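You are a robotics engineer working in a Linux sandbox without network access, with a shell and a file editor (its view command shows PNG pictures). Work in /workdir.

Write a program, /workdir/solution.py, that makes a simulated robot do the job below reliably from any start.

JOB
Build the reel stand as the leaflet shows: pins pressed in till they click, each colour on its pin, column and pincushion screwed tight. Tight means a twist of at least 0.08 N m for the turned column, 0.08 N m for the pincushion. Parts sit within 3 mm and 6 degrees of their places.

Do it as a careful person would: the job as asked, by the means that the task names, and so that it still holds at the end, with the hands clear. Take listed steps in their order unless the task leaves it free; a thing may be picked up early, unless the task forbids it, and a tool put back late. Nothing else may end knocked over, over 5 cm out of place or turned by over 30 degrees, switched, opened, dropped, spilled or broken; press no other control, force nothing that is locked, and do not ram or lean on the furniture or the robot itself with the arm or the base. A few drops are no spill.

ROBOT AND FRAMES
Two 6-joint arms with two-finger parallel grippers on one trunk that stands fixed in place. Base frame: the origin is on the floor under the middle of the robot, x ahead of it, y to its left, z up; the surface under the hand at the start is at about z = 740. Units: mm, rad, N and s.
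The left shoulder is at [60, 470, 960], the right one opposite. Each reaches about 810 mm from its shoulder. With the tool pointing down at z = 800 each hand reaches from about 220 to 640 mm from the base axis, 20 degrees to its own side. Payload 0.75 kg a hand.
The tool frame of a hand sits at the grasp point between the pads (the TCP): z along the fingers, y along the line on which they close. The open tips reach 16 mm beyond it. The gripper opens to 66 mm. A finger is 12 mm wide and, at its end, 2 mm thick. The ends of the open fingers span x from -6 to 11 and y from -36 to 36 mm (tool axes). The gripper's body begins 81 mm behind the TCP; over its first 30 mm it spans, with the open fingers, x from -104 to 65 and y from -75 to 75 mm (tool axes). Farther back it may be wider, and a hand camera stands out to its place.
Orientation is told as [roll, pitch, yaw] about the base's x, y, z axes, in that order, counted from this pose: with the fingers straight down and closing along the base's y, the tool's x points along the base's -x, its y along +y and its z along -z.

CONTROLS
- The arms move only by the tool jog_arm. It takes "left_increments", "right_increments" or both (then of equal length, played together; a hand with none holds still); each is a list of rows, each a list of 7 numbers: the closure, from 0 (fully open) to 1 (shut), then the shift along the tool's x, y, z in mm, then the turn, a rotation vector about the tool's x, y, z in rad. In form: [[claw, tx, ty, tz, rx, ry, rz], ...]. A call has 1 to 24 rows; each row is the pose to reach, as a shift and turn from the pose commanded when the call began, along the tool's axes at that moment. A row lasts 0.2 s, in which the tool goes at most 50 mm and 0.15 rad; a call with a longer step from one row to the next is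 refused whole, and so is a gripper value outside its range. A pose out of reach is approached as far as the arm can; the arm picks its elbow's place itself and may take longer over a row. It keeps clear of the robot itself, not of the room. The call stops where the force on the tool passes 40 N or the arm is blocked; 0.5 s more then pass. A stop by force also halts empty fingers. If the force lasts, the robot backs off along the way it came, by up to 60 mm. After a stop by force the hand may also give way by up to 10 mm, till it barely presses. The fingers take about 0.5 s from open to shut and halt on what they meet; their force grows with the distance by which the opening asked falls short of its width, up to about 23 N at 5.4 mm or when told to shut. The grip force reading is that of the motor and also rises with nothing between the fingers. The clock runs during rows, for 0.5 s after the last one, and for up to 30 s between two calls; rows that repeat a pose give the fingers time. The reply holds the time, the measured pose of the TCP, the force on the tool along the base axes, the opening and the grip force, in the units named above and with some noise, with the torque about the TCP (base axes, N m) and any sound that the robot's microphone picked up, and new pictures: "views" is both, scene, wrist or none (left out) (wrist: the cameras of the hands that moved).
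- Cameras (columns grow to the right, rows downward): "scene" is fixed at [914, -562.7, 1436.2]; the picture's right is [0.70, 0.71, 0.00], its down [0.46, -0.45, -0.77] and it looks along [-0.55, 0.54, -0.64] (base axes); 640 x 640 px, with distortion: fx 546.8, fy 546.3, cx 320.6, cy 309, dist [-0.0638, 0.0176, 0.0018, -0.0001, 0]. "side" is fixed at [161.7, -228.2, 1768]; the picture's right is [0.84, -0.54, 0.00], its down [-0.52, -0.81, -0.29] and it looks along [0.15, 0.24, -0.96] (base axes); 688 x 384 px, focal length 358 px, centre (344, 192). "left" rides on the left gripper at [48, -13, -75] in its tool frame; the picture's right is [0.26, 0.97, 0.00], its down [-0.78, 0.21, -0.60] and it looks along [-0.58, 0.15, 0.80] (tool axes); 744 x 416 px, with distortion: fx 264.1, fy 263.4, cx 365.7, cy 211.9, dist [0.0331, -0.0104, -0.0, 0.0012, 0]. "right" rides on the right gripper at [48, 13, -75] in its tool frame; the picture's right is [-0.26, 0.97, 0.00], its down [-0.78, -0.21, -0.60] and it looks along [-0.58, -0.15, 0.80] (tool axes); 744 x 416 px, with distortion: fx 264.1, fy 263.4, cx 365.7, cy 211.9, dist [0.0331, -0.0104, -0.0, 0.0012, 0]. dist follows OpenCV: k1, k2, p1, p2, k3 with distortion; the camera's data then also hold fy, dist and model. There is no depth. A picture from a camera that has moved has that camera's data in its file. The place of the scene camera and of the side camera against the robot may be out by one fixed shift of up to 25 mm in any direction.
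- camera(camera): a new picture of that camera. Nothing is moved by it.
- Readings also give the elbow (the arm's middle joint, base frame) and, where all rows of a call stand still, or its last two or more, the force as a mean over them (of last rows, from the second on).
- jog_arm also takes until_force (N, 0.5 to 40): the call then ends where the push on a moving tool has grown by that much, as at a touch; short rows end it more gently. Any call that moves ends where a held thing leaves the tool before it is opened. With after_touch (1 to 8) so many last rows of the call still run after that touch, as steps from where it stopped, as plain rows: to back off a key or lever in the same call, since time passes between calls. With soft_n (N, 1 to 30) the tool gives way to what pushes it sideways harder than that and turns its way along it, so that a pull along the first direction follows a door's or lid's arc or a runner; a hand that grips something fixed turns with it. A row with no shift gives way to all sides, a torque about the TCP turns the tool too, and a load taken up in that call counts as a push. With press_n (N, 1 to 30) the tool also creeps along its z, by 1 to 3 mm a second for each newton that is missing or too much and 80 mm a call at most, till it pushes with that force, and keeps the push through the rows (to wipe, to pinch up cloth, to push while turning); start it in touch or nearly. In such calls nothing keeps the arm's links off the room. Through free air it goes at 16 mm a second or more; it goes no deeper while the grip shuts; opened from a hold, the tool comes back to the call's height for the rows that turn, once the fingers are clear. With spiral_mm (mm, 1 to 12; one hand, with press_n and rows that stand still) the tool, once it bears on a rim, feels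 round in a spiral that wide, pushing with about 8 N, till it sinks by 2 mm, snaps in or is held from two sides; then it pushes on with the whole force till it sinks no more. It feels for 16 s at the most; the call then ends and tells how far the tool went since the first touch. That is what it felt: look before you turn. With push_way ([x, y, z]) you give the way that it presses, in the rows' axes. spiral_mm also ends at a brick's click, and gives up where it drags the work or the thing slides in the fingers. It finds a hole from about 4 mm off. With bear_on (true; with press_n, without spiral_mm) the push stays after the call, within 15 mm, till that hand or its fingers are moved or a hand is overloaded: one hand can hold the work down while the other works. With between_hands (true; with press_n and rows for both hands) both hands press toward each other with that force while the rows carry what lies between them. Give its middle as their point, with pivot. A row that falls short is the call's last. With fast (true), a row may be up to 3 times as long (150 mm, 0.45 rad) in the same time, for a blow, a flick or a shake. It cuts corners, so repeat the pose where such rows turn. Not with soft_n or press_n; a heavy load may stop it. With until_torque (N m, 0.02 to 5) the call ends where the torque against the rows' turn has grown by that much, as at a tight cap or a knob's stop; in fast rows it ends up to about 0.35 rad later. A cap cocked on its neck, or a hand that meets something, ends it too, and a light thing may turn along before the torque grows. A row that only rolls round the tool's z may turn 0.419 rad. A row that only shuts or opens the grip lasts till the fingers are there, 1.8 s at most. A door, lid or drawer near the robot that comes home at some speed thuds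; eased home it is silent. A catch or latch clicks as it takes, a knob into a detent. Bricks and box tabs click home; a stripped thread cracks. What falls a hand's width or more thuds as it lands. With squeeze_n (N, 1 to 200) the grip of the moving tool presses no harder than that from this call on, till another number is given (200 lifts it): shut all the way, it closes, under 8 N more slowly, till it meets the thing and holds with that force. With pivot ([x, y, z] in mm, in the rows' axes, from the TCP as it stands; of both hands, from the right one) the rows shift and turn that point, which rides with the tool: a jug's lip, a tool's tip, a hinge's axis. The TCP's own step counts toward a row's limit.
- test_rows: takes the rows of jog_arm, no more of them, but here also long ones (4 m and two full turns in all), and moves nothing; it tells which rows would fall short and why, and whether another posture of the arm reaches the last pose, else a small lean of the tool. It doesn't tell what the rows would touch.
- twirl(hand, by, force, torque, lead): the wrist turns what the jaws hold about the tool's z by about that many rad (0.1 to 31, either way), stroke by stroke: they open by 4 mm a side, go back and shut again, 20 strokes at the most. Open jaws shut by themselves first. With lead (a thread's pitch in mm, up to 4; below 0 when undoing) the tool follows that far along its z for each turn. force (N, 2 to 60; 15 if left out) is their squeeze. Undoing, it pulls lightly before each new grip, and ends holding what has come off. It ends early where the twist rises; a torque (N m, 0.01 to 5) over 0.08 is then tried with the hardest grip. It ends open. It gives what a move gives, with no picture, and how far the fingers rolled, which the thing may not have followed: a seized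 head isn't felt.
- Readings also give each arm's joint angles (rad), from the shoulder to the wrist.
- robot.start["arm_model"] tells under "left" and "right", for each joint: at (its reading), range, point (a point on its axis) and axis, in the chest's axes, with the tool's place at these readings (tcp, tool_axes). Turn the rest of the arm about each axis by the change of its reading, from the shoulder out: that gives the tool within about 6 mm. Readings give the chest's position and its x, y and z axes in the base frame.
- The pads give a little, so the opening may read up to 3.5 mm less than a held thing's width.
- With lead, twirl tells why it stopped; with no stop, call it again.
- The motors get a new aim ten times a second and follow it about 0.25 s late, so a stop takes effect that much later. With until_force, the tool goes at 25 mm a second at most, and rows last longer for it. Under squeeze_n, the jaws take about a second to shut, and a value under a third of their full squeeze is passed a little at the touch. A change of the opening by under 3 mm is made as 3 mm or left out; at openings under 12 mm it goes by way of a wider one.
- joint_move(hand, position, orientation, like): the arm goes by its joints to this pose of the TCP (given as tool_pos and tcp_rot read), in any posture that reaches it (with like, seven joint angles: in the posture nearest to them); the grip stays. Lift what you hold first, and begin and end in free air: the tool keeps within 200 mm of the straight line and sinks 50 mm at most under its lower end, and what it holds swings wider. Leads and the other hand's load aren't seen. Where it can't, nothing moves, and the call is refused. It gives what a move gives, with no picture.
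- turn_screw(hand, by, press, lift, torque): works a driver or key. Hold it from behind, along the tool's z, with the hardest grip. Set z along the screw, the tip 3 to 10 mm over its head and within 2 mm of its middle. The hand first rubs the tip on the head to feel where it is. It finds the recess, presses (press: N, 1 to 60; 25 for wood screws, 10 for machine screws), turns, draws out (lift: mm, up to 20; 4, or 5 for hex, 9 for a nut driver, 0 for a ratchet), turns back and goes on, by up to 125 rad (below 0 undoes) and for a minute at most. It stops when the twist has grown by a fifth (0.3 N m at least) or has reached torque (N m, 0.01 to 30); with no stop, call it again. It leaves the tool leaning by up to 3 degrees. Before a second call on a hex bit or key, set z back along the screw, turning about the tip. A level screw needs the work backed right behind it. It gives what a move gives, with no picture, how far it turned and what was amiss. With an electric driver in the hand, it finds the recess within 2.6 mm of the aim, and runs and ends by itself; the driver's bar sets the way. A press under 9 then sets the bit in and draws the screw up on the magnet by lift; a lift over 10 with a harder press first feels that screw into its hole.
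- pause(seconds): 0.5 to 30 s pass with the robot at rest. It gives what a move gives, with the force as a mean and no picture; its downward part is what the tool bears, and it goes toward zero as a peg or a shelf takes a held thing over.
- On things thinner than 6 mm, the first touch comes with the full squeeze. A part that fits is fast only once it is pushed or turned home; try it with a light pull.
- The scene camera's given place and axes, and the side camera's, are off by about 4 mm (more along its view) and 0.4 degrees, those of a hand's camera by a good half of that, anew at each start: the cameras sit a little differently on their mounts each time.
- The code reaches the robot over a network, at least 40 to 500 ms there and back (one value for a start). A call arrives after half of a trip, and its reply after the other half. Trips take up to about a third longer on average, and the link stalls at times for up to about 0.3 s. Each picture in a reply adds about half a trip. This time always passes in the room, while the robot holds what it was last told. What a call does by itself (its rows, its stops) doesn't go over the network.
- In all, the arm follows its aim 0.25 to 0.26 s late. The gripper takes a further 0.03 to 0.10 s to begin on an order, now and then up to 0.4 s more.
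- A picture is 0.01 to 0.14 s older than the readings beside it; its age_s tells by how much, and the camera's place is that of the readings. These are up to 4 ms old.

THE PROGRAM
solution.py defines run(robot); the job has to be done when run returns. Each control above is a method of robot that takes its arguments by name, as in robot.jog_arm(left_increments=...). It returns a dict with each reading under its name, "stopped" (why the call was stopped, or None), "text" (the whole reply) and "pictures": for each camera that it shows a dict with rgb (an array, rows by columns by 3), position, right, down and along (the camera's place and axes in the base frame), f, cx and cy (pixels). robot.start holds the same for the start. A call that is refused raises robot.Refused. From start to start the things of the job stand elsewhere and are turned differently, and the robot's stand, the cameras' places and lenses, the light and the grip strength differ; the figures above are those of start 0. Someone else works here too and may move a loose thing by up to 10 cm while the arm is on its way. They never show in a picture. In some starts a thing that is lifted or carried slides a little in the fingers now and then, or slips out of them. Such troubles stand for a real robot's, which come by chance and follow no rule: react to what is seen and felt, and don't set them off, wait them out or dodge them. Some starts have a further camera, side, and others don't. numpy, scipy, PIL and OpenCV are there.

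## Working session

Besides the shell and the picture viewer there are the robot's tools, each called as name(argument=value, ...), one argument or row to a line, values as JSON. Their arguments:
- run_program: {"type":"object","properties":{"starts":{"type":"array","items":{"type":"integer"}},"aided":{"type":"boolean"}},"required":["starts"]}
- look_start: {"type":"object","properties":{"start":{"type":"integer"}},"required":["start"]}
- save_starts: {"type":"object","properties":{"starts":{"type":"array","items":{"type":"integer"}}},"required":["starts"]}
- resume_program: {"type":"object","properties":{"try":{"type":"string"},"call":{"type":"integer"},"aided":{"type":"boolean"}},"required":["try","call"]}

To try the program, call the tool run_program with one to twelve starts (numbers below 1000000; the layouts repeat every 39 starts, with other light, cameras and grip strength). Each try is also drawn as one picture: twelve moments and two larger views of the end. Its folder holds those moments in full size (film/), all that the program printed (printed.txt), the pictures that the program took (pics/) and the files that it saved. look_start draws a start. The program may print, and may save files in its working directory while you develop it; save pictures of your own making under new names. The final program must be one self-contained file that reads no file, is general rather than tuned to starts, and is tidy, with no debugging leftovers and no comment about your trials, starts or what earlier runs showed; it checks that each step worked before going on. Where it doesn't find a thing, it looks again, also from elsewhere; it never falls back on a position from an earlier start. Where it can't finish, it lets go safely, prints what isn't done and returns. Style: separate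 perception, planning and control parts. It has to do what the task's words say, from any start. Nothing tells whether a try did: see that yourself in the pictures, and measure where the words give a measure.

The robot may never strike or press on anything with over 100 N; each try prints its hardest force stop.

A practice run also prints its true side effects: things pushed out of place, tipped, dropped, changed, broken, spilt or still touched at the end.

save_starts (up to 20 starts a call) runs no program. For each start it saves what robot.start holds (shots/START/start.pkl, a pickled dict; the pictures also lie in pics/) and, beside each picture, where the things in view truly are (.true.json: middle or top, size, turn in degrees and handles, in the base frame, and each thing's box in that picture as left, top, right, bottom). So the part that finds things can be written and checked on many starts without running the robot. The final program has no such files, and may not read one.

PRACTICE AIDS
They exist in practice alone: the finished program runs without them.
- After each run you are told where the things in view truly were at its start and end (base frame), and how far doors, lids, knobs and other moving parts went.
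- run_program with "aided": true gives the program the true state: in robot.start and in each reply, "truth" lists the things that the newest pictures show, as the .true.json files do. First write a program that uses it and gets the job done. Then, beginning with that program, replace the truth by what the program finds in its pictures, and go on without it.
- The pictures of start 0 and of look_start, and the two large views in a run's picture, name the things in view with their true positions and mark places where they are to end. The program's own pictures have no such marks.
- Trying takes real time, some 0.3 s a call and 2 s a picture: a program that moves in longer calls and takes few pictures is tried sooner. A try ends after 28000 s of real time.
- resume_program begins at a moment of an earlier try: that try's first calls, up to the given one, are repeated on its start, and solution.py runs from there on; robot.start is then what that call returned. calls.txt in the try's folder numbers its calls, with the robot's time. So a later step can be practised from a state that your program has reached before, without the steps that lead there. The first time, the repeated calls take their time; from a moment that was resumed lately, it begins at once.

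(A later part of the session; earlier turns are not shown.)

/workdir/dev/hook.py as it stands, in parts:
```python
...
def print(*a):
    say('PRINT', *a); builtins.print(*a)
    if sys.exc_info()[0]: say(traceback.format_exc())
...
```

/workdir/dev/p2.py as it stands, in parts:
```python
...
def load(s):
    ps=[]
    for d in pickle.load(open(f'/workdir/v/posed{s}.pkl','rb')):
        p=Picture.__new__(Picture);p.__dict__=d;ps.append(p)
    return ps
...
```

run_program(
  starts=[382,383,384,385,386,387,388,389,390,391,392,393],
)

```text
start 382: the program ran to its end; ended at 1636 s after 637 calls; force stops 0; side effects: none; picture: runs/045_start382/film.png
truly, at the start (base frame, mm): large reel middle [426.0, 90.0, 767.0], turned 13.0 degrees; large reel middle [509.0, 193.0, 767.0], turned 47.0 degrees; large reel middle [345.0, 204.0, 767.0], turned -142.0 degrees; large reel middle [415.0, 243.0, 767.0], turned 4.0 degrees; small reel middle [492.0, -458.0, 760.0], turned 169.0 degrees; small reel middle [326.0, -372.0, 754.0], turned -76.0 degrees; small reel middle [342.0, 15.0, 760.0], turned -22.0 degrees; upper tier middle [637.0, -347.0, 765.0], turned -42.0 degrees; silver thimble middle [533.0, -228.0, 757.0], turned -175.0 degrees; reel pin middle [593.0, 225.0, 774.0], turned -90.0 degrees; reel pin middle [593.0, 170.0, 774.0], turned -90.0 degrees; reel pin middle [593.0, 115.0, 774.0], turned -90.0 degrees; reel pin middle [593.0, 60.0, 774.0], turned -90.0 degrees; turned column middle [598.0, -230.0, 807.0], turned -90.0 degrees; pincushion middle [396.0, -97.0, 766.0], turned -10.0 degrees; stand parts board middle [498.0, -90.0, 749.0], turned -90.0 degrees
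truly, at the end (base frame, mm): large reel middle [496.0, -45.0, 793.0], turned -17.0 degrees; large reel middle [497.0, -136.0, 793.0], turned 8.0 degrees; large reel middle [587.0, -136.0, 793.0], turned 135.0 degrees; large reel middle [586.0, -46.0, 793.0], turned -102.0 degrees; small reel middle [517.0, -65.0, 858.0], turned -131.0 degrees; small reel middle [517.0, -117.0, 858.0], turned 67.0 degrees; small reel middle [568.0, -117.0, 858.0], turned -65.0 degrees; upper tier middle [542.0, -91.0, 857.0], turned -90.0 degrees; silver thimble middle [569.0, -65.0, 855.0], turned 154.0 degrees; reel pin middle [497.0, -46.0, 791.0], turned -165.0 degrees; reel pin middle [497.0, -136.0, 791.0], turned 163.0 degrees; turned column middle [542.0, -91.0, 824.0], turned -15.0 degrees; pincushion middle [542.0, -91.0, 896.0], turned -20.0 degrees
The reel stand is built.

start 383: the program ran to its end; ended at 1777 s after 587 calls; force stops 0; side effects: none; picture: runs/045_start383/film.png
truly, at the start (base frame, mm): large reel middle [308.0, -11.0, 767.0], turned -52.0 degrees; large reel middle [449.0, 284.0, 767.0], turned 20.0 degrees; large reel middle [271.0, 76.0, 764.0], turned -101.0 degrees; large reel middle [321.0, 240.0, 767.0], turned 81.0 degrees; small reel middle [430.0, -349.0, 760.0], turned -88.0 degrees; small reel middle [410.0, -391.0, 760.0], turned 120.0 degrees; small reel middle [294.0, -242.0, 760.0], turned 35.0 degrees; upper tier middle [614.0, -374.0, 764.0], turned 170.0 degrees; silver thimble middle [331.0, -93.0, 757.0], turned 47.0 degrees; reel pin middle [543.0, 225.0, 774.0], turned -90.0 degrees; reel pin middle [543.0, 170.0, 774.0], turned -90.0 degrees; reel pin middle [543.0, 115.0, 774.0],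 turned -90.0 degrees; reel pin middle [543.0, 60.0, 774.0], turned -90.0 degrees; turned column middle [548.0, -230.0, 807.0], turned -90.0 degrees; pincushion middle [432.0, 51.0, 766.0], turned -35.0 degrees; stand parts board middle [448.0, -90.0, 749.0], turned -90.0 degrees
truly, at the end (base frame, mm): large reel middle [447.0, -46.0, 793.0], turned -66.0 degrees; large reel middle [448.0, -136.0, 793.0], turned 115.0 degrees; large reel middle [537.0, -135.0, 793.0], turned 126.0 degrees; large reel middle [537.0, -46.0, 793.0], turned 157.0 degrees; small reel middle [465.0, -66.0, 858.0], turned -90.0 degrees; small reel middle [467.0, -117.0, 858.0], turned 172.0 degrees; small reel middle [518.0, -117.0, 858.0], turned 97.0 degrees; upper tier middle [492.0, -91.0, 857.0], turned -89.0 degrees; silver thimble middle [517.0, -65.0, 855.0], turned -13.0 degrees; reel pin middle [447.0, -136.0, 791.0], turned -113.0 degrees; reel pin middle [537.0, -136.0, 791.0], turned -134.0 degrees; reel pin middle [537.0, -46.0, 791.0], turned -46.0 degrees; turned column middle [492.0, -91.0, 824.0], turned 30.0 degrees; pincushion middle [492.0, -91.0, 896.0], turned -101.0 degrees; teal stitched napkin middle [636.0, 502.0, 741.0], its own corners [[768.0, 380.0, 741.0], [759.0, 624.0, 742.0], [513.0, 618.0, 741.0], [521.0, 374.0, 743.0]], 100% lying open; stand parts board middle [448.0, -90.0, 749.0], turned -90.0 degrees
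The reel stand is built.

start 384: the program ran to its end; ended at 1716 s after 608 calls; force stops 0; side effects: none; picture: runs/045_start384/film.png
truly, at the start (base frame, mm): large reel middle [328.0, 43.0, 765.0], turned 31.0 degrees; large reel middle [518.0, 268.0, 767.0], turned -160.0 degrees; large reel middle [416.0, -185.0, 767.0], turned 5.0 degrees; large reel middle [532.0, 197.0, 767.0], turned 148.0 degrees; small reel middle [493.0, -463.0, 760.0], turned 116.0 degrees; small reel middle [465.0, -362.0, 760.0], turned 39.0 degrees; small reel middle [501.0, -210.0, 760.0], turned -150.0 degrees; upper tier middle [618.0, -360.0, 765.0], turned -4.0 degrees; silver thimble middle [377.0, -27.0, 757.0], turned -180.0 degrees; reel pin middle [593.0, 225.0, 774.0], turned -90.0 degrees; reel pin middle [593.0, 170.0, 774.0], turned -90.0 degrees; reel pin middle [593.0, 115.0, 774.0], turned -90.0 degrees; reel pin middle [593.0, 60.0, 774.0], turned -90.0 degrees; turned column middle [598.0, -230.0, 807.0], turned -90.0 degrees; pincushion middle [426.0, 54.0, 766.0], turned 108.0 degrees; stand parts board middle [498.0, -90.0, 749.0], turned -90.0 degrees
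truly, at the end (base frame, mm): large reel middle [497.0, -45.0, 793.0], turned -89.0 degrees; large reel middle [498.0, -135.0, 793.0], turned -159.0 degrees; large reel middle [587.0, -134.0, 793.0], turned -71.0 degrees; large reel middle [587.0, -45.0, 793.0], turned 42.0 degrees; small reel middle [517.0, -64.0, 858.0], turned 154.0 degrees; small reel middle [516.0, -115.0, 858.0], turned 23.0 degrees; small reel middle [567.0, -116.0, 858.0], turned -149.0 degrees; upper tier middle [542.0, -90.0, 857.0], turned -90.0 degrees; silver thimble middle [568.0, -63.0, 855.0], turned 120.0 degrees; reel pin middle [498.0, -45.0, 791.0], turned -62.0 degrees; turned column middle [543.0, -90.0, 824.0], turned -16.0 degrees; pincushion middle [543.0, -90.0, 896.0], turned 43.0 degrees
The reel stand is built.

start 385: the program ran to its end; ended at 1665 s after 551 calls; force stops 0; side effects: none; picture: runs/045_start385/film.png
truly, at the start (base frame, mm): large reel middle [472.0, 312.0, 767.0], turned -106.0 degrees; large reel middle [328.0, 65.0, 767.0], turned 111.0 degrees; large reel middle [443.0, 254.0, 767.0], turned 89.0 degrees; large reel middle [384.0, 223.0, 767.0], turned -50.0 degrees; small reel middle [388.0, -184.0, 760.0], turned 9.0 degrees; small reel middle [560.0, -345.0, 760.0], turned -54.0 degrees; small reel middle [472.0, -164.0, 760.0], turned -36.0 degrees; upper tier middle [592.0, -223.0, 765.0], turned 106.0 degrees; silver thimble middle [349.0, -144.0, 757.0], turned -111.0 degrees; reel pin middle [543.0, 325.0, 774.0], turned -90.0 degrees; reel pin middle [543.0, 270.0, 774.0], turned -90.0 degrees; reel pin middle [543.0, 215.0, 774.0], turned -90.0 degrees; reel pin middle [543.0, 160.0, 774.0],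 turned -90.0 degrees; turned column middle [548.0, -130.0, 807.0], turned -90.0 degrees; pincushion middle [439.0, 135.0, 766.0], turned 46.0 degrees; stand parts board middle [448.0, 10.0, 749.0], turned -90.0 degrees
truly, at the end (base frame, mm): large reel middle [448.0, 56.0, 793.0], turned -136.0 degrees; large reel middle [448.0, -34.0, 793.0], turned 96.0 degrees; large reel middle [538.0, -34.0, 793.0], turned -39.0 degrees; large reel middle [538.0, 56.0, 793.0], turned -124.0 degrees; small reel middle [467.0, 36.0, 858.0], turned 81.0 degrees; small reel middle [466.0, -15.0, 858.0], turned -11.0 degrees; small reel middle [518.0, -17.0, 858.0], turned 52.0 degrees; upper tier middle [492.0, 10.0, 857.0], turned -92.0 degrees; silver thimble middle [519.0, 36.0, 855.0], turned -118.0 degrees; reel pin middle [448.0, 56.0, 791.0], turned -119.0 degrees; reel pin middle [448.0, -34.0, 791.0], turned -76.0 degrees; reel pin middle [538.0, 55.0, 791.0], turned -149.0 degrees; reel pin middle [538.0, -35.0, 791.0], turned -151.0 degrees; turned column middle [493.0, 10.0, 824.0], turned -1.0 degrees; pincushion middle [493.0, 10.0, 896.0], turned 37.0 degrees; teal stitched napkin middle [636.0, 602.0, 741.0], its own corners [[768.0, 480.0, 741.0], [759.0, 724.0, 742.0], [513.0, 718.0, 741.0], [521.0, 474.0, 743.0]], 100% lying open
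The reel stand is built.

start 386: the program ran to its end; ended at 1446 s after 548 calls; force stops 0; side effects: none; picture: runs/045_start386/film.png
truly, at the start (base frame, mm): large reel middle [489.0, 190.0, 767.0], turned -180.0 degrees; large reel middle [313.0, 355.0, 767.0], turned -33.0 degrees; large reel middle [306.0, -4.0, 767.0], turned 97.0 degrees; large reel middle [391.0, 327.0, 767.0], turned -98.0 degrees; small reel middle [290.0, -347.0, 760.0], turned -133.0 degrees; small reel middle [318.0, -300.0, 760.0], turned -47.0 degrees; small reel middle [308.0, 113.0, 760.0], turned -123.0 degrees; upper tier middle [554.0, -332.0, 765.0], turned -96.0 degrees; silver thimble middle [466.0, -177.0, 757.0], turned -55.0 degrees; reel pin middle [543.0, 325.0, 774.0], turned -90.0 degrees; reel pin middle [543.0, 270.0, 774.0], turned -90.0 degrees; reel pin middle [543.0, 215.0, 774.0], turned -90.0 degrees; reel pin middle [543.0, 160.0, 774.0], turned -90.0 degrees; turned column middle [548.0, -130.0, 807.0], turned -90.0 degrees; pincushion middle [378.0, 116.0, 766.0], turned 88.0 degrees; stand parts board middle [448.0, 10.0, 749.0], turned -90.0 degrees
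truly, at the end (base frame, mm): large reel middle [448.0, 56.0, 793.0], turned 158.0 degrees; large reel middle [448.0, -34.0, 793.0], turned 142.0 degrees; large reel middle [538.0, -34.0, 793.0], turned 37.0 degrees; large reel middle [538.0, 56.0, 793.0], turned -39.0 degrees; small reel middle [468.0, 36.0, 858.0], turned 107.0 degrees; small reel middle [467.0, -16.0, 858.0], turned -156.0 degrees; small reel middle [520.0, -16.0, 858.0], turned -133.0 degrees; upper tier middle [493.0, 10.0, 857.0], turned -90.0 degrees; silver thimble middle [519.0, 35.0, 855.0], turned 5.0 degrees; reel pin middle [448.0, 56.0, 791.0], turned -120.0 degrees; reel pin middle [538.0, 55.0, 791.0], turned -90.0 degrees; turned column middle [493.0, 11.0, 824.0], turned 0.0 degrees; pincushion middle [493.0, 11.0, 896.0], turned 92.0 degrees; teal stitched napkin middle [636.0, 602.0, 741.0], its own corners [[768.0, 480.0, 741.0], [759.0, 724.0, 742.0], [513.0, 718.0, 741.0], [521.0, 474.0, 743.0]], 100% lying open
The reel stand is built.

start 387: the program ran to its end; ended at 1629 s after 583 calls; force stops 0; side effects: none; picture: runs/045_start387/film.png
truly, at the start (base frame, mm): large reel middle [307.0, 121.0, 767.0], turned 122.0 degrees; large reel middle [448.0, 197.0, 767.0], turned 95.0 degrees; large reel middle [332.0, -78.0, 767.0], turned 29.0 degrees; large reel middle [504.0, 80.0, 767.0], turned -154.0 degrees; small reel middle [289.0, -320.0, 760.0], turned -164.0 degrees; small reel middle [350.0, -455.0, 760.0], turned -3.0 degrees; small reel middle [396.0, -166.0, 760.0], turned -92.0 degrees; upper tier middle [488.0, -363.0, 765.0], turned -149.0 degrees; silver thimble middle [392.0, -221.0, 757.0], turned -10.0 degrees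; reel pin middle [543.0, 225.0, 774.0], turned -90.0 degrees; reel pin middle [543.0, 170.0, 774.0], turned -90.0 degrees; reel pin middle [543.0, 115.0, 774.0], turned -90.0 degrees; reel pin middle [543.0, 60.0, 774.0], turned -90.0 degrees; turned column middle [548.0, -230.0, 807.0], turned -90.0 degrees; pincushion middle [382.0, 53.0, 766.0], turned -73.0 degrees; stand parts board middle [448.0, -90.0, 749.0], turned -90.0 degrees
truly, at the end (base frame, mm): large reel middle [448.0, -45.0, 793.0], turned 92.0 degrees; large reel middle [448.0, -135.0, 793.0], turned 129.0 degrees; large reel middle [537.0, -135.0, 793.0], turned 15.0 degrees; large reel middle [538.0, -46.0, 793.0], turned -109.0 degrees; small reel middle [467.0, -65.0, 858.0], turned 20.0 degrees; small reel middle [466.0, -117.0, 858.0], turned -77.0 degrees; small reel middle [517.0, -117.0, 858.0], turned -85.0 degrees; upper tier middle [492.0, -91.0, 857.0], turned -91.0 degrees; silver thimble middle [518.0, -66.0, 855.0], turned 80.0 degrees; reel pin middle [447.0, -136.0, 790.0], turned -47.0 degrees; reel pin middle [448.0, -46.0, 791.0], turned -80.0 degrees; reel pin middle [538.0, -46.0, 790.0], turned -52.0 degrees; reel pin middle [537.0, -136.0, 791.0], turned -75.0 degrees; turned column middle [492.0, -91.0, 824.0], turned 60.0 degrees; pincushion middle [492.0, -91.0, 896.0], turned -153.0 degrees; teal stitched napkin middle [636.0, 502.0, 741.0], its own corners [[768.0, 380.0, 741.0], [759.0, 624.0, 742.0], [513.0, 618.0, 741.0], [521.0, 374.0, 743.0]], 100% lying open
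The reel stand is built.

start 388: the program ran to its end; ended at 1513 s after 555 calls; force stops 0; side effects: none; picture: runs/045_start388/film.png
truly, at the start (base frame, mm): large reel middle [322.0, 215.0, 767.0], turned 134.0 degrees; large reel middle [396.0, 216.0, 767.0], turned 54.0 degrees; large reel middle [280.0, 117.0, 765.0], turned 120.0 degrees; large reel middle [494.0, 251.0, 767.0], turned -117.0 degrees; small reel middle [331.0, -466.0, 760.0], turned -112.0 degrees; small reel middle [427.0, -459.0, 760.0], turned -163.0 degrees; small reel middle [599.0, -277.0, 760.0], turned -94.0 degrees; upper tier middle [538.0, -430.0, 765.0], turned -78.0 degrees; silver thimble middle [326.0, -188.0, 757.0], turned -11.0 degrees; reel pin middle [543.0, 225.0, 774.0], turned -90.0 degrees; reel pin middle [543.0, 170.0, 774.0], turned -90.0 degrees; reel pin middle [543.0, 115.0, 774.0], turned -90.0 degrees; reel pin middle [543.0, 60.0, 774.0], turned -90.0 degrees; turned column middle [548.0, -230.0, 807.0], turned -90.0 degrees; pincushion middle [356.0, -62.0, 766.0], turned -39.0 degrees; stand parts board middle [448.0, -90.0, 749.0], turned -90.0 degrees
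truly, at the end (base frame, mm): large reel middle [447.0, -46.0, 793.0], turned -151.0 degrees; large reel middle [448.0, -136.0, 793.0], turned 129.0 degrees; large reel middle [536.0, -136.0, 793.0], turned 37.0 degrees; large reel middle [538.0, -47.0, 793.0], turned -26.0 degrees; small reel middle [468.0, -64.0, 858.0], turned 124.0 degrees; small reel middle [466.0, -116.0, 858.0], turned -136.0 degrees; small reel middle [518.0, -118.0, 858.0], turned -20.0 degrees; upper tier middle [492.0, -91.0, 857.0], turned -92.0 degrees; silver thimble middle [519.0, -66.0, 855.0], turned -79.0 degrees; reel pin middle [447.0, -136.0, 791.0], turned -30.0 degrees; reel pin middle [447.0, -46.0, 791.0], turned -120.0 degrees; reel pin middle [537.0, -136.0, 791.0], turned -135.0 degrees; reel pin middle [537.0, -46.0, 790.0], turned -134.0 degrees; turned column middle [492.0, -91.0, 824.0], turned 30.0 degrees; pincushion middle [492.0, -91.0, 896.0], turned -134.0 degrees; teal stitched napkin middle [636.0, 502.0, 741.0], its own corners [[768.0, 380.0, 741.0], [759.0, 624.0, 742.0], [513.0, 618.0, 741.0], [521.0, 374.0, 743.0]], 100% lying open
pin for the yellow reel: the left arm was stopped: stopped in row 6 (left hand): the held thing left the tool; the commanded pose is now the measured one
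The reel stand is built.

start 389: the program ran to its end; ended at 1730 s after 582 calls; force stops 0; side effects: none; picture: runs/045_start389/film.png
truly, at the start (base frame, mm): large reel middle [438.0, 259.0, 767.0], turned 117.0 degrees; large reel middle [394.0, -151.0, 767.0], turned -78.0 degrees; large reel middle [497.0, 136.0, 767.0], turned 48.0 degrees; large reel middle [280.0, 219.0, 765.0], turned 93.0 degrees; small reel middle [515.0, -373.0, 760.0], turned -31.0 degrees; small reel middle [267.0, -354.0, 751.0], turned -81.0 degrees; small reel middle [334.0, -132.0, 760.0], turned -162.0 degrees; upper tier middle [462.0, -250.0, 765.0], turned -10.0 degrees; silver thimble middle [270.0, -98.0, 748.0], turned 88.0 degrees; reel pin middle [543.0, 275.0, 774.0], turned -90.0 degrees; reel pin middle [543.0, 220.0, 774.0], turned -90.0 degrees; reel pin middle [543.0, 165.0, 774.0], turned -90.0 degrees; reel pin middle [543.0, 110.0, 774.0], turned -90.0 degrees; turned column middle [548.0, -180.0, 807.0], turned -90.0 degrees; pincushion middle [371.0, 30.0, 766.0], turned 47.0 degrees; stand parts board middle [448.0, -40.0, 749.0], turned -90.0 degrees
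truly, at the end (base frame, mm): large reel middle [449.0, 6.0, 793.0], turned 157.0 degrees; large reel middle [448.0, -84.0, 793.0], turned -78.0 degrees; large reel middle [538.0, -84.0, 793.0], turned 32.0 degrees; large reel middle [538.0, 6.0, 793.0], turned -131.0 degrees; small reel middle [467.0, -12.0, 858.0], turned 112.0 degrees; small reel middle [468.0, -65.0, 858.0], turned -171.0 degrees; small reel middle [519.0, -65.0, 858.0], turned -75.0 degrees; upper tier middle [493.0, -39.0, 857.0], turned -90.0 degrees; silver thimble middle [519.0, -14.0, 855.0], turned 168.0 degrees; reel pin middle [538.0, -84.0, 790.0], turned -145.0 degrees; reel pin middle [538.0, 6.0, 791.0], turned -44.0 degrees; reel pin middle [448.0, 6.0, 791.0], turned -121.0 degrees; turned column middle [493.0, -39.0, 824.0], turned -45.0 degrees; pincushion middle [493.0, -39.0, 896.0], turned -21.0 degrees; teal stitched napkin middle [636.0, 552.0, 741.0], its own corners [[768.0, 430.0, 741.0], [759.0, 674.0, 742.0], [513.0, 668.0, 741.0], [521.0, 424.0, 743.0]], 100% lying open
The reel stand is built.

start 390: the program ran to its end; ended at 1582 s after 602 calls; force stops 0; side effects: none; picture: runs/045_start390/film.png
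truly, at the start (base frame, mm): large reel middle [309.0, 161.0, 767.0], turned 120.0 degrees; large reel middle [301.0, 302.0, 765.0], turned -172.0 degrees; large reel middle [395.0, 175.0, 767.0], turned 174.0 degrees; large reel middle [507.0, 265.0, 767.0], turned 70.0 degrees; small reel middle [306.0, -334.0, 760.0], turned -174.0 degrees; small reel middle [438.0, -345.0, 760.0], turned 123.0 degrees; small reel middle [324.0, -229.0, 760.0], turned 71.0 degrees; upper tier middle [326.0, -454.0, 765.0], turned -4.0 degrees; silver thimble middle [506.0, -259.0, 757.0], turned 94.0 degrees; reel pin middle [543.0, 225.0, 774.0], turned -90.0 degrees; reel pin middle [543.0, 170.0, 774.0], turned -90.0 degrees; reel pin middle [543.0, 115.0, 774.0], turned -90.0 degrees; reel pin middle [543.0, 60.0, 774.0], turned -90.0 degrees; turned column middle [548.0, -230.0, 807.0], turned -90.0 degrees; pincushion middle [344.0, -21.0, 766.0], turned 93.0 degrees; stand parts board middle [448.0, -90.0, 749.0], turned -90.0 degrees
truly, at the end (base frame, mm): large reel middle [447.0, -45.0, 793.0], turned 108.0 degrees; large reel middle [447.0, -136.0, 793.0], turned 38.0 degrees; large reel middle [537.0, -136.0, 793.0], turned 129.0 degrees; large reel middle [537.0, -46.0, 793.0], turned 144.0 degrees; small reel middle [467.0, -64.0, 858.0], turned 33.0 degrees; small reel middle [466.0, -116.0, 858.0], turned 109.0 degrees; small reel middle [517.0, -118.0, 858.0], turned 115.0 degrees; upper tier middle [492.0, -91.0, 857.0], turned -91.0 degrees; silver thimble middle [519.0, -66.0, 855.0], turned 154.0 degrees; reel pin middle [447.0, -46.0, 791.0], turned -80.0 degrees; reel pin middle [447.0, -136.0, 791.0], turned -162.0 degrees; turned column middle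 [492.0, -91.0, 824.0], turned 30.0 degrees; pincushion middle [492.0, -91.0, 896.0], turned 1.0 degrees; teal stitched napkin middle [636.0, 502.0, 741.0], its own corners [[768.0, 381.0, 741.0], [759.0, 625.0, 742.0], [512.0, 618.0, 741.0], [521.0, 375.0, 743.0]], 100% lying open; stand parts board middle [448.0, -90.0, 749.0], turned -90.0 degrees
red reel: the red reel is not where it was
The reel stand is built.

start 391: the program ran to its end; ended at 1374 s after 523 calls; force stops 0; side effects: none; picture: runs/045_start391/film.png
truly, at the start (base frame, mm): large reel middle [290.0, 238.0, 767.0], turned -46.0 degrees; large reel middle [298.0, 2.0, 767.0], turned -95.0 degrees; large reel middle [438.0, 276.0, 767.0], turned -176.0 degrees; large reel middle [496.0, 197.0, 767.0], turned -5.0 degrees; small reel middle [407.0, -364.0, 760.0], turned -78.0 degrees; small reel middle [312.0, -403.0, 760.0], turned -43.0 degrees; small reel middle [330.0, -148.0, 760.0], turned -101.0 degrees; upper tier middle [399.0, -468.0, 765.0], turned -175.0 degrees; silver thimble middle [314.0, 70.0, 757.0], turned -124.0 degrees; reel pin middle [543.0, 225.0, 774.0], turned -90.0 degrees; reel pin middle [543.0, 170.0, 774.0], turned -90.0 degrees; reel pin middle [543.0, 115.0, 774.0], turned -90.0 degrees; reel pin middle [543.0, 60.0, 774.0], turned -90.0 degrees; turned column middle [548.0, -230.0, 807.0], turned -90.0 degrees; pincushion middle [384.0, 9.0, 766.0], turned 178.0 degrees; stand parts board middle [448.0, -90.0, 749.0], turned -90.0 degrees
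truly, at the end (base frame, mm): large reel middle [448.0, -46.0, 793.0], turned 28.0 degrees; large reel middle [447.0, -135.0, 793.0], turned -125.0 degrees; large reel middle [537.0, -136.0, 793.0], turned -146.0 degrees; large reel middle [537.0, -45.0, 793.0], turned 70.0 degrees; small reel middle [468.0, -64.0, 858.0], turned -5.0 degrees; small reel middle [466.0, -116.0, 858.0], turned 93.0 degrees; small reel middle [517.0, -117.0, 858.0], turned -87.0 degrees; upper tier middle [492.0, -91.0, 857.0], turned -92.0 degrees; silver thimble middle [520.0, -66.0, 855.0], turned -138.0 degrees; reel pin middle [447.0, -46.0, 791.0], turned -164.0 degrees; reel pin middle [447.0, -136.0, 791.0], turned -164.0 degrees; reel pin middle [537.0, -46.0, 791.0], turned -46.0 degrees; reel pin middle [537.0, -136.0, 791.0], turned -150.0 degrees; turned column middle [492.0, -91.0, 824.0], turned 45.0 degrees; pincushion middle [492.0, -91.0, 896.0], turned 108.0 degrees; teal stitched napkin middle [636.0, 502.0, 741.0], its own corners [[768.0, 380.0, 741.0], [759.0, 624.0, 742.0], [513.0, 618.0, 741.0], [521.0, 374.0, 743.0]], 100% lying open
The reel stand is built.

start 392: the program ran to its end; ended at 1539 s after 534 calls; force stops 0; side effects: none; picture: runs/045_start392/film.png
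truly, at the start (base frame, mm): large reel middle [307.0, 113.0, 767.0], turned 16.0 degrees; large reel middle [362.0, -1.0, 767.0], turned -102.0 degrees; large reel middle [461.0, 173.0, 767.0], turned 162.0 degrees; large reel middle [440.0, 77.0, 767.0], turned -153.0 degrees; small reel middle [622.0, -382.0, 756.0], turned -63.0 degrees; small reel middle [487.0, -558.0, 760.0], turned 30.0 degrees; small reel middle [314.0, -183.0, 760.0], turned 169.0 degrees; upper tier middle [386.0, -559.0, 765.0], turned -14.0 degrees; silver thimble middle [309.0, -248.0, 757.0], turned 88.0 degrees; reel pin middle [543.0, 125.0, 774.0], turned -90.0 degrees; reel pin middle [543.0, 70.0, 774.0], turned -90.0 degrees; reel pin middle [543.0, 15.0, 774.0], turned -90.0 degrees; reel pin middle [543.0, -40.0, 774.0], turned -90.0 degrees; turned column middle [548.0, -330.0, 807.0], turned -90.0 degrees; pincushion middle [364.0, -120.0, 766.0], turned 54.0 degrees; stand parts board middle [448.0, -190.0, 749.0], turned -90.0 degrees
truly, at the end (base frame, mm): large reel middle [447.0, -146.0, 793.0], turned -24.0 degrees; large reel middle [447.0, -236.0, 793.0], turned 173.0 degrees; large reel middle [537.0, -236.0, 793.0], turned 97.0 degrees; large reel middle [538.0, -146.0, 793.0], turned 176.0 degrees; small reel middle [466.0, -165.0, 858.0], turned -66.0 degrees; small reel middle [467.0, -217.0, 858.0], turned 75.0 degrees; small reel middle [518.0, -217.0, 858.0], turned 111.0 degrees; upper tier middle [492.0, -191.0, 857.0], turned -90.0 degrees; silver thimble middle [518.0, -165.0, 855.0], turned -150.0 degrees; reel pin middle [447.0, -146.0, 791.0], turned -53.0 degrees; reel pin middle [447.0, -236.0, 791.0], turned 115.0 degrees; reel pin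 middle [537.0, -146.0, 791.0], turned -179.0 degrees; reel pin middle [537.0, -236.0, 791.0], turned -150.0 degrees; turned column middle [492.0, -191.0, 824.0], turned 45.0 degrees; pincushion middle [492.0, -191.0, 896.0], turned 34.0 degrees; stand parts board middle [448.0, -190.0, 749.0], turned -90.0 degrees
The reel stand is built.

start 393: the program ran to its end; ended at 1461 s after 549 calls; force stops 0; side effects: none; picture: runs/045_start393/film.png
truly, at the start (base frame, mm): large reel middle [401.0, 274.0, 767.0], turned -43.0 degrees; large reel middle [375.0, 179.0, 767.0], turned -95.0 degrees; large reel middle [490.0, 64.0, 767.0], turned 2.0 degrees; large reel middle [290.0, 265.0, 767.0], turned -63.0 degrees; small reel middle [435.0, -296.0, 760.0], turned -36.0 degrees; small reel middle [273.0, -403.0, 756.0], turned 88.0 degrees; small reel middle [265.0, -154.0, 751.0], turned -98.0 degrees; upper tier middle [362.0, -413.0, 765.0], turned 8.0 degrees; silver thimble middle [315.0, 20.0, 757.0], turned -19.0 degrees; reel pin middle [543.0, 225.0, 774.0], turned -90.0 degrees; reel pin middle [543.0, 170.0, 774.0], turned -90.0 degrees; reel pin middle [543.0, 115.0, 774.0], turned -90.0 degrees; reel pin middle [543.0, 60.0, 774.0], turned -90.0 degrees; turned column middle [548.0, -230.0, 807.0], turned -90.0 degrees; pincushion middle [376.0, -63.0, 766.0], turned 177.0 degrees; stand parts board middle [448.0, -90.0, 749.0], turned -90.0 degrees
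truly, at the end (base frame, mm): large reel middle [447.0, -47.0, 793.0], turned 6.0 degrees; large reel middle [447.0, -137.0, 793.0], turned 10.0 degrees; large reel middle [537.0, -136.0, 793.0], turned 17.0 degrees; large reel middle [537.0, -46.0, 793.0], turned 21.0 degrees; small reel middle [467.0, -65.0, 858.0], turned -127.0 degrees; small reel middle [467.0, -117.0, 858.0], turned -23.0 degrees; small reel middle [519.0, -117.0, 858.0], turned -10.0 degrees; upper tier middle [493.0, -91.0, 857.0], turned -89.0 degrees; silver thimble middle [519.0, -64.0, 855.0], turned -63.0 degrees; reel pin middle [447.0, -46.0, 791.0], turned -76.0 degrees; reel pin middle [447.0, -136.0, 791.0], turned -107.0 degrees; reel pin middle [537.0, -136.0, 791.0], turned -137.0 degrees; reel pin middle [537.0, -46.0, 790.0], turned -136.0 degrees; turned column middle [492.0, -91.0, 824.0], turned 30.0 degrees; pincushion middle [492.0, -91.0, 896.0], turned 153.0 degrees; teal stitched napkin middle [636.0, 502.0, 741.0], its own corners [[768.0, 380.0, 741.0], [759.0, 624.0, 742.0], [513.0, 618.0, 741.0], [521.0, 374.0, 743.0]], 100% lying open
The reel stand is built.
```

```bash
cd /workdir && ls runs/045_start388 runs/045_start388/film && head -c 1500 runs/045_start388/calls.txt; echo; grep -n "left the tool" runs/045_start388/calls.txt | cut -c1-600; ls runs/045_start388/pics | tail -5; cat dev/mont.py
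```

```text
runs/045_start388:
calls.txt
film
film.png
pics
printed.txt
solution.py

runs/045_start388/film:
00_0s.png
01_34s.png
02_118s.png
03_170s.png
04_247s.png
05_346s.png
06_545s.png
07_755s.png
08_930s.png
09_1095s.png
10_1349s.png
11_1513s.png
1 0.2 s camera
2 2.6 s joint_move
3 4.7 s joint_move
4 4.8 s camera
5 9.6 s jog_arm
6 12.8 s jog_arm
7 16.1 s jog_arm
8 19.0 s jog_arm
9 22.7 s jog_arm
10 25.9 s jog_arm
11 29.4 s jog_arm
12 34.1 s jog_arm
13 38.6 s jog_arm
14 71.3 s jog_arm
15 76.2 s jog_arm
16 78.8 s jog_arm
17 81.0 s jog_arm
18 82.5 s jog_arm
19 84.7 s jog_arm
20 86.7 s jog_arm
21 90.5 s jog_arm
22 92.8 s jog_arm
23 95.1 s jog_arm
24 97.2 s jog_arm
25 99.2 s jog_arm
26 100.8 s jog_arm
27 102.5 s jog_arm
28 104.1 s jog_arm
29 105.8 s jog_arm
30 107.4 s jog_arm
31 109.0 s jog_arm
32 111.3 s jog_arm
33 117.8 s jog_arm
34 122.8 s jog_arm
35 125.5 s jog_arm
36 127.0 s jog_arm
37 129.0 s jog_arm
38 131.1 s jog_arm
39 134.1 s jog_arm
40 136.3 s jog_arm
41 138.5 s jog_arm
42 140.6 s jog_arm
43 142.2 s jog_arm
44 143.8 s jog_arm
45 145.5 s jog_arm
46 147.1 s jog_arm
47 148.8 s jog_arm
48 150.4 s jog_arm
49 152.6 s jog_arm
50 155.1 s jog_arm
51 157.5 s jog_arm
52 159.8 s jog_arm
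53 162.2 s jog_arm
54 163.7 s jog_arm
55 165.1 s jog_arm
56 166.6 s jog_arm
57 168.0 s jog_arm
58 169.6 s jog_arm
59 171.7 s jog_arm
60 178.4 s jog_arm
61 183.5 s jog_arm
62 186.1 s jog_arm
63 188.5 s jog_arm
64 190.0 s jog_arm
65 192.2 s jog_arm
66 194.2 s jog_arm
67 197.7 s jog_arm
68 200.0 s jog_arm
69 202.2 s jog_arm
70 204.3 s jog_arm
71 206.3 s jog_arm
72 208.3 s jog_arm
73 210.0 s jog_arm
74 211.6 s jog_arm
75 215.6 s jog_arm
76 217.1 s jog_arm
77 218.7 s jog_arm
78 220.4 s jog_arm
79 222.6 s jog_arm
80 228.5 s jog_arm
81 229.3 s jog_
607_right.png
608_right.json
608_right.png
611_right.json
611_right.png
import sys, cv2, numpy as np
# mont.py out x0 y0 x1 y1 scale cols files...
out=sys.argv[1]; x0,y0,x1,y1=map(int,sys.argv[2:6]); s=float(sys.argv[6]); cols=int(sys.argv[7]); ims=[]
for f in sys.argv[8:]:
    im=cv2.imread(f)[y0:y1,x0:x1]; im=cv2.resize(np.clip(im*1.4,0,255).astype(np.uint8),None,fx=s,fy=s,interpolation=cv2.INTER_CUBIC)
    cv2.putText(im,f.split('/')[-1][:-4],(4,16),0,.55,(0,255,0),1); ims.append(im)
while len(ims)%cols: ims.append(0*ims[0])
cv2.imwrite(out,np.vstack([np.hstack(ims[i:i+cols]) for i in range(0,len(ims),cols)]))
```

View /workdir/runs/045_start388/film.png

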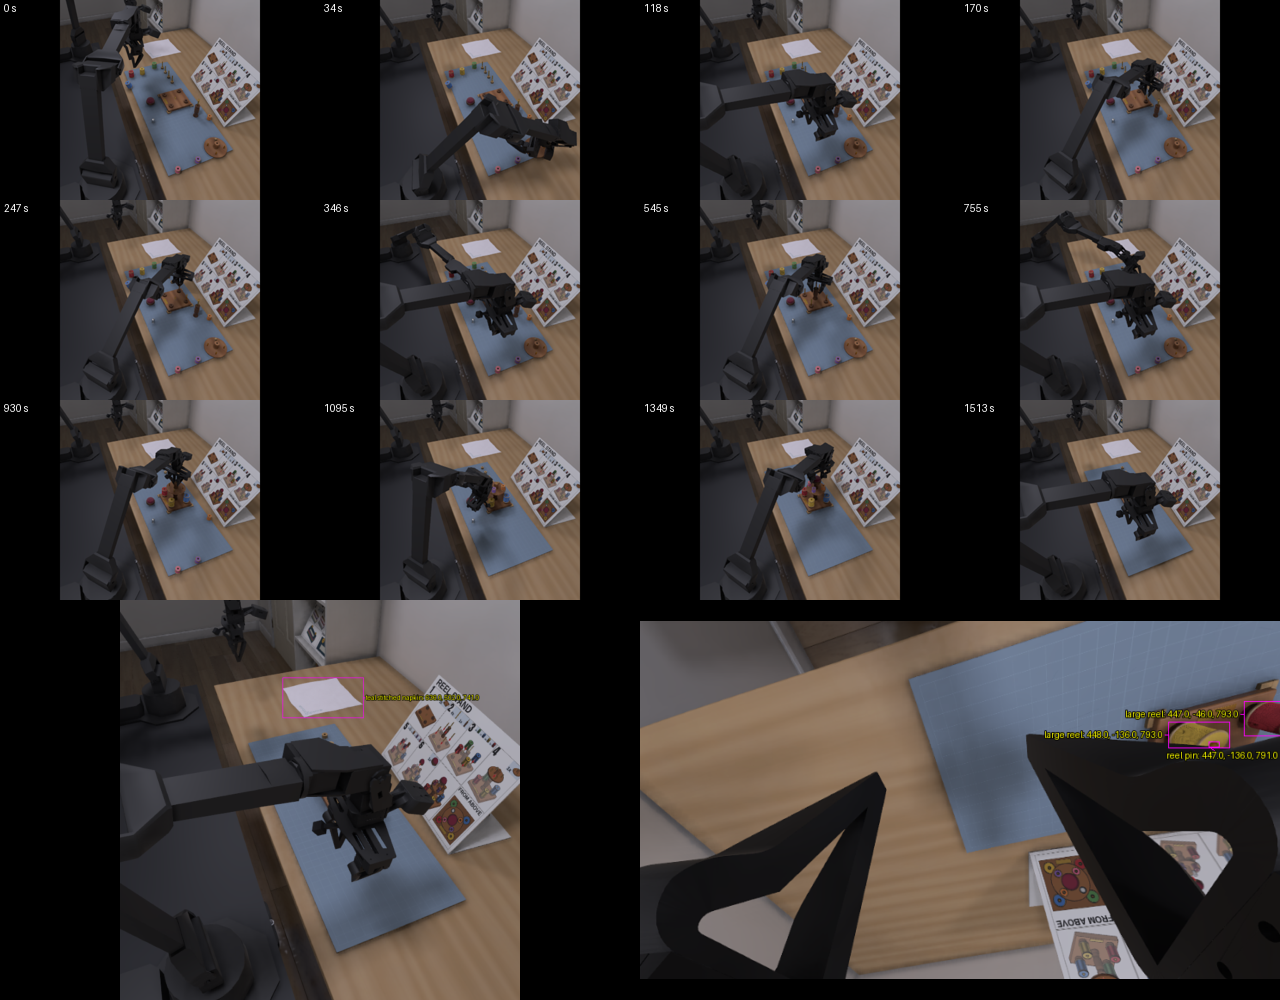

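```bash
cd /workdir && cat > /tmp/final.py <<'E'
import glob, cv2, numpy as np, json
ims=[]
for s in range(382,394):
    fs=sorted(glob.glob(f'runs/045_start{s}/pics/*_*.png'), key=lambda f:int(f.split('/')[-1].split('_')[0]))
    for f in fs[-3:-1]:
        im=cv2.imread(f)[130:350,262:482]
        im=cv2.resize(np.clip(im*1.4,0,255).astype(np.uint8),None,fx=1.2,fy=1.2,interpolation=cv2.INTER_CUBIC)
        cv2.putText(im,f'{s} '+f.split('/')[-1][:-4],(4,16),0,.5,(0,255,0),1); ims.append(im)
cv2.imwrite('/tmp/final045.png',np.vstack([np.hstack(ims[i:i+6]) for i in range(0,24,6)]))
E
python /tmp/final.py; ls runs/045_start388/pics | grep png | tr '\n' ' ' | cut -c1-1800; echo; sed -n 80,150p runs/045_start388/calls.txt | tr '\n' ';'; sed -n 1,40p dev/replay.py
```

```text
000_left.png 000_right.png 000_scene.png 000_side.png 001_scene.png 004_scene.png 005_left.png 006_left.png 008_left.png 009_left.png 012_right.png 014_right.png 015_right.png 017_right.png 020_left.png 021_left.png 023_left.png 024_left.png 027_left.png 028_left.png 030_left.png 043_left.png 046_right.png 047_right.png 049_right.png 051_right.png 052_right.png 054_right.png 065_right.png 066_right.png 067_right.png 068_right.png 070_right.png 079_left.png 081_left.png 082_left.png 083_left.png 085_left.png 087_left.png 088_left.png 101_left.png 104_right.png 106_right.png 107_right.png 108_right.png 109_right.png 119_left.png 120_left.png 121_left.png 122_left.png 124_left.png 126_left.png 127_left.png 132_left.png 135_left.png 137_left.png 139_left.png 140_left.png 141_left.png 143_left.png 146_left.png 147_left.png 158_left.png 161_right.png 162_right.png 164_right.png 165_right.png 166_right.png 173_right.png 175_right.png 176_right.png 177_right.png 178_right.png 187_right.png 188_right.png 189_right.png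 190_right.png 191_right.png 193_right.png 196_right.png 197_right.png 215_right.png 217_right.png 219_right.png 220_right.png 231_right.png 242_right.png 243_right.png 254_right.png 264_right.png 275_right.png 280_right.png 284_right.png 286_right.png 287_right.png 288_right.png 289_right.png 290_right.png 291_right.png 294_right.png 295_right.png 296_right.png 303_right.png 306_left.png 308_left.png 309_left.png 310_left.png 311_left.png 312_left.png 314_left.png 316_left.png 317_left.png 328_left.png 329_left.png 330_left.png 331_left.png 332_left.png 334_left.png 336_left.png 337_left.png 347_left.png 348_left.png 349_left.png 350_left.png 352_left.png 353_left.png 354_left.png 362_left.png 363_left.png 365_left.png 368_right.png 369_right.png 370_right.png 371_

80 228.5 s jog_arm;81 229.3 s jog_arm;82 234.6 s jog_arm;83 237.2 s jog_arm;84 239.6 s jog_arm;85 242.0 s jog_arm;86 244.3 s jog_arm;87 245.9 s jog_arm;88 247.3 s jog_arm;89 248.8 s jog_arm;90 250.2 s jog_arm;91 252.0 s jog_arm;92 254.1 s jog_arm;93 263.1 s jog_arm;94 267.4 s jog_arm;95 270.1 s jog_arm;96 272.3 s jog_arm;97 273.7 s jog_arm;98 275.9 s jog_arm;99 277.9 s jog_arm;100 281.7 s jog_arm;101 283.9 s jog_arm;102 286.2 s jog_arm;103 287.9 s jog_arm;104 290.3 s jog_arm;105 291.2 s joint_move;106 293.7 s jog_arm;107 299.5 s jog_arm;108 300.7 s jog_arm;109 308.1 s jog_arm;110 310.9 s jog_arm;111 313.6 s jog_arm;112 316.0 s jog_arm;113 317.5 s jog_arm;114 319.7 s jog_arm;115 321.7 s jog_arm;116 327.8 s jog_arm;117 328.8 s jog_arm;118 331.0 s jog_arm;119 333.3 s jog_arm;120 335.4 s jog_arm;121 337.4 s jog_arm;122 339.1 s jog_arm;123 342.9 s jog_arm;124 344.4 s jog_arm;125 346.0 s jog_arm;126 347.6 s jog_arm;127 349.5 s jog_arm;128 351.7 s jog_arm;129 357.7 s jog_arm;130 359.1 s jog_arm;131 363.4 s jog_arm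;132 365.8 s jog_arm;133 368.3 s jog_arm;134 370.6 s jog_arm;135 373.1 s jog_arm;136 374.5 s jog_arm;137 375.9 s jog_arm;138 377.4 s jog_arm;139 378.8 s jog_arm;140 380.5 s jog_arm;141 382.5 s jog_arm;142 385.1 s jog_arm;143 387.6 s jog_arm;144 390.1 s jog_arm;145 392.6 s jog_arm;146 395.1 s jog_arm;147 396.5 s jog_arm;148 398.0 s jog_arm;149 399.4 s jog_arm;150 400.9 s jog_arm;exec(open('/workdir/dev/common.py').read())
class Mock(Arm):
    def __init__(s): pass
CALLS={}
def calls_of(run):
    if run not in CALLS: CALLS[run]={c[0]:c[3] for c in stream(f'/workdir/runs/{run}/calls.pkl')}
    return CALLS[run]
PICS={}
def load_see(run,n,tag=''):
    calls=calls_of(run); run=f'/workdir/runs/{run}'
    d=pickle.load(open(f'{run}/see/{n:04d}{tag}.pkl','rb')); sc=Scene()
    by={x.name:x for x in [sc.base,sc.easel]+sc.parts}
    for k,(T,cov) in d['poses'].items(): by[k].T,by[k].cov=T,cov
    sc.holders={by[k]:by[h[0] if isinstance(h,tuple) else h] for k,h in d.get('fitted',{}).items()}; sc.by=by
    a=Mock(); a.calibration=Calibration.__new__(Calibration); a.calibration.__dict__=d['cal']
    a.q,a.opening,a.name,a.in_hand,a.load=d['q'],d['opening'],d['name'],d['in_hand'],by.get(d['load'])
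    a.claw=d.get('claw',1 if a.load else .5)
    if n in calls: a.q=readq(calls[n],a.name); a.truth=calls[n].get('truth')
    if run not in PICS: PICS[run]=[(f,json.load(open(f))['position']) for f in sorted(glob.glob(f'{run}/pics/*.json')) if not f.endswith('true.json')]
    fs=[f for f,p in PICS[run] if f.endswith(a.name+'.json') and np.allclose(p,d['shot']['position'],atol=.06)]
    f=fs[0].replace('.json','.png')
    a.reply=dict(pictures={a.name:dict(d['shot'],rgb=cv2.imread(f)[...,::-1].copy())})
    return sc,a,{by[k]:c for k,c in d['free'].items()}
def sees(run): return sorted({int(os.path.basename(f)[:4]) for f in glob.glob(f'/workdir/runs/{run}/see/*.pkl')})
def overlay(picture,bodies,z=2,box=None,gain=1.3,dots=True,**k):
    im=cv2.resize(np.clip(picture.rgb*gain,0,255).astype(np.uint8)[...,::-1],None,fx=z,fy=z,interpolation=cv2.INTER_CUBIC)
    if dots:
        for u,v in Edges(picture,bodies,**k).uv: cv2.circle(im,(int((z*u+(z-1)/2)*16),int((z*v+(z-1)/2)*16)),14,(0,255,0),-1,cv2.LINE_AA,4)
    return im if box is None else im[max(box[1],0)*z:box[3]*z,max(box[0],0)*z:box[2]*z]
def rendered(picture,bodies,z,box,gain=1.3):
    uv=picture.grid(1/z,box[:2],box[2:]); return np.clip(picture.render(bodies,uv)[2][...,::-1]*gain,0,255).astype(np.uint8)
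```

View /tmp/final045.png

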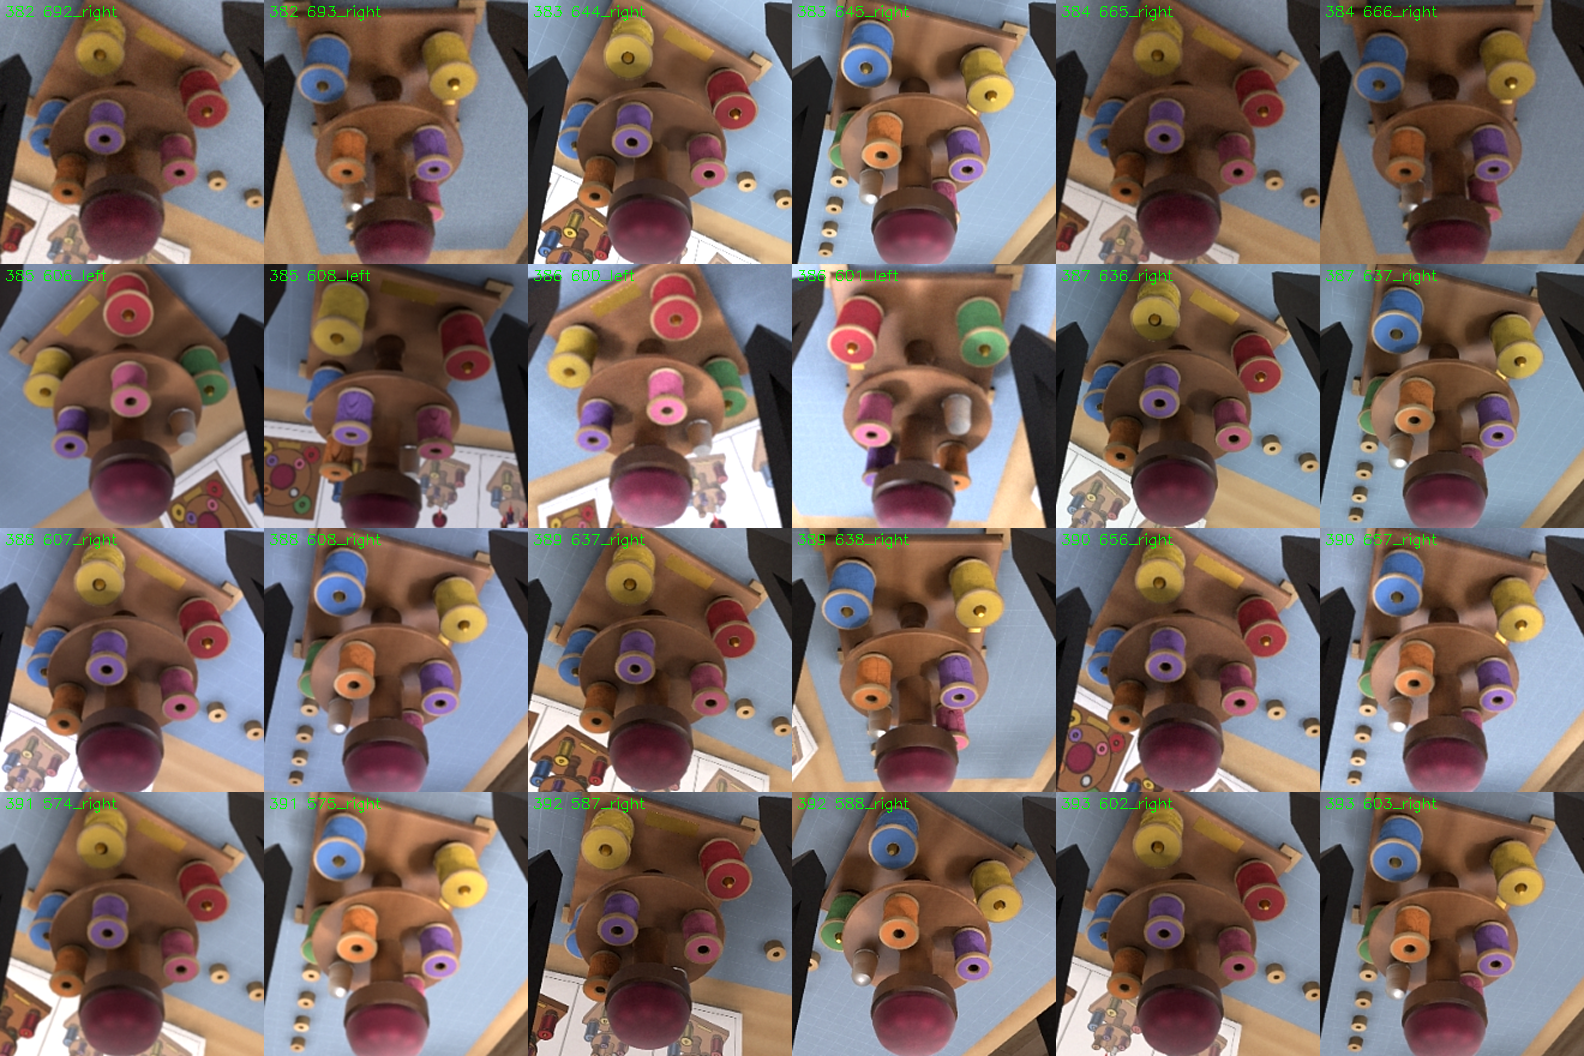

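```bash
cd /workdir && P=runs/045_start388/pics; python dev/mont.py /tmp/slip388.png 200 60 560 380 1.0 4 $P/119_left.png $P/120_left.png $P/121_left.png $P/122_left.png $P/124_left.png $P/126_left.png $P/127_left.png $P/132_left.png $P/135_left.png $P/137_left.png $P/141_left.png $P/158_left.png; python - <<'E'
import json,glob
for f in sorted(glob.glob('/workdir/runs/045_start388/pics/1[0-5]*.json')):
    d=json.load(open(f)); print(f.split('/')[-1], [round(x) for x in d['position']], {k:d[k] for k in d if k in('time','call')})
E
ls runs/045_start390/pics | grep png | tr '\n' ' ' | cut -c1800-3600
```

```text
101_left.json [452, 27, 871] {}
104_right.json [477, -75, 908] {}
106_right.json [475, -74, 880] {}
107_right.json [475, -74, 879] {}
108_right.json [476, -74, 878] {}
109_right.json [476, -73, 880] {}
119_left.json [473, 224, 878] {}
120_left.json [484, 213, 835] {}
121_left.json [484, 213, 836] {}
122_left.json [484, 213, 836] {}
124_left.json [484, 213, 887] {}
126_left.json [400, 11, 876] {}
127_left.json [402, 12, 863] {}
132_left.json [323, 76, 984] {}
135_left.json [510, 28, 972] {}
137_left.json [562, 349, 832] {}
139_left.json [554, 319, 800] {}
140_left.json [554, 318, 800] {}
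141_left.json [554, 317, 800] {}
143_left.json [555, 316, 850] {}
146_left.json [373, -81, 841] {}
147_left.json [376, -77, 826] {}
158_left.json [354, -58, 852] {}
5_right.png 437_right.png 439_right.png 440_right.png 442_right.png 443_right.png 445_right.png 446_right.png 447_right.png 460_right.png 461_right.png 462_right.png 464_right.png 466_right.png 467_right.png 468_right.png 478_right.png 479_right.png 480_right.png 481_right.png 483_right.png 484_right.png 485_right.png 493_right.png 494_right.png 495_right.png 496_right.png 497_right.png 499_right.png 501_right.png 502_right.png 511_right.png 512_right.png 514_right.png 515_right.png 517_right.png 518_right.png 519_right.png 530_right.png 531_right.png 532_right.png 534_right.png 535_right.png 536_right.png 538_right.png 541_right.png 542_right.png 543_right.png 544_right.png 545_right.png 546_right.png 548_right.png 549_right.png 550_right.png 560_right.png 563_right.png 564_right.png 565_right.png 571_right.png 572_right.png 578_right.png 579_right.png 585_right.png 592_right.png 593_right.png 599_right.png 600_right.png 606_right.png 607_right.png 613_right.png 615_right.png 621_right.png 627_right.png 628_right.png 634_right.png 640_right.png 641_right.png 648_right.png 649_right.png 653_right.png 655_right.png 656_right.png 657_right.png 659_right.png 
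```

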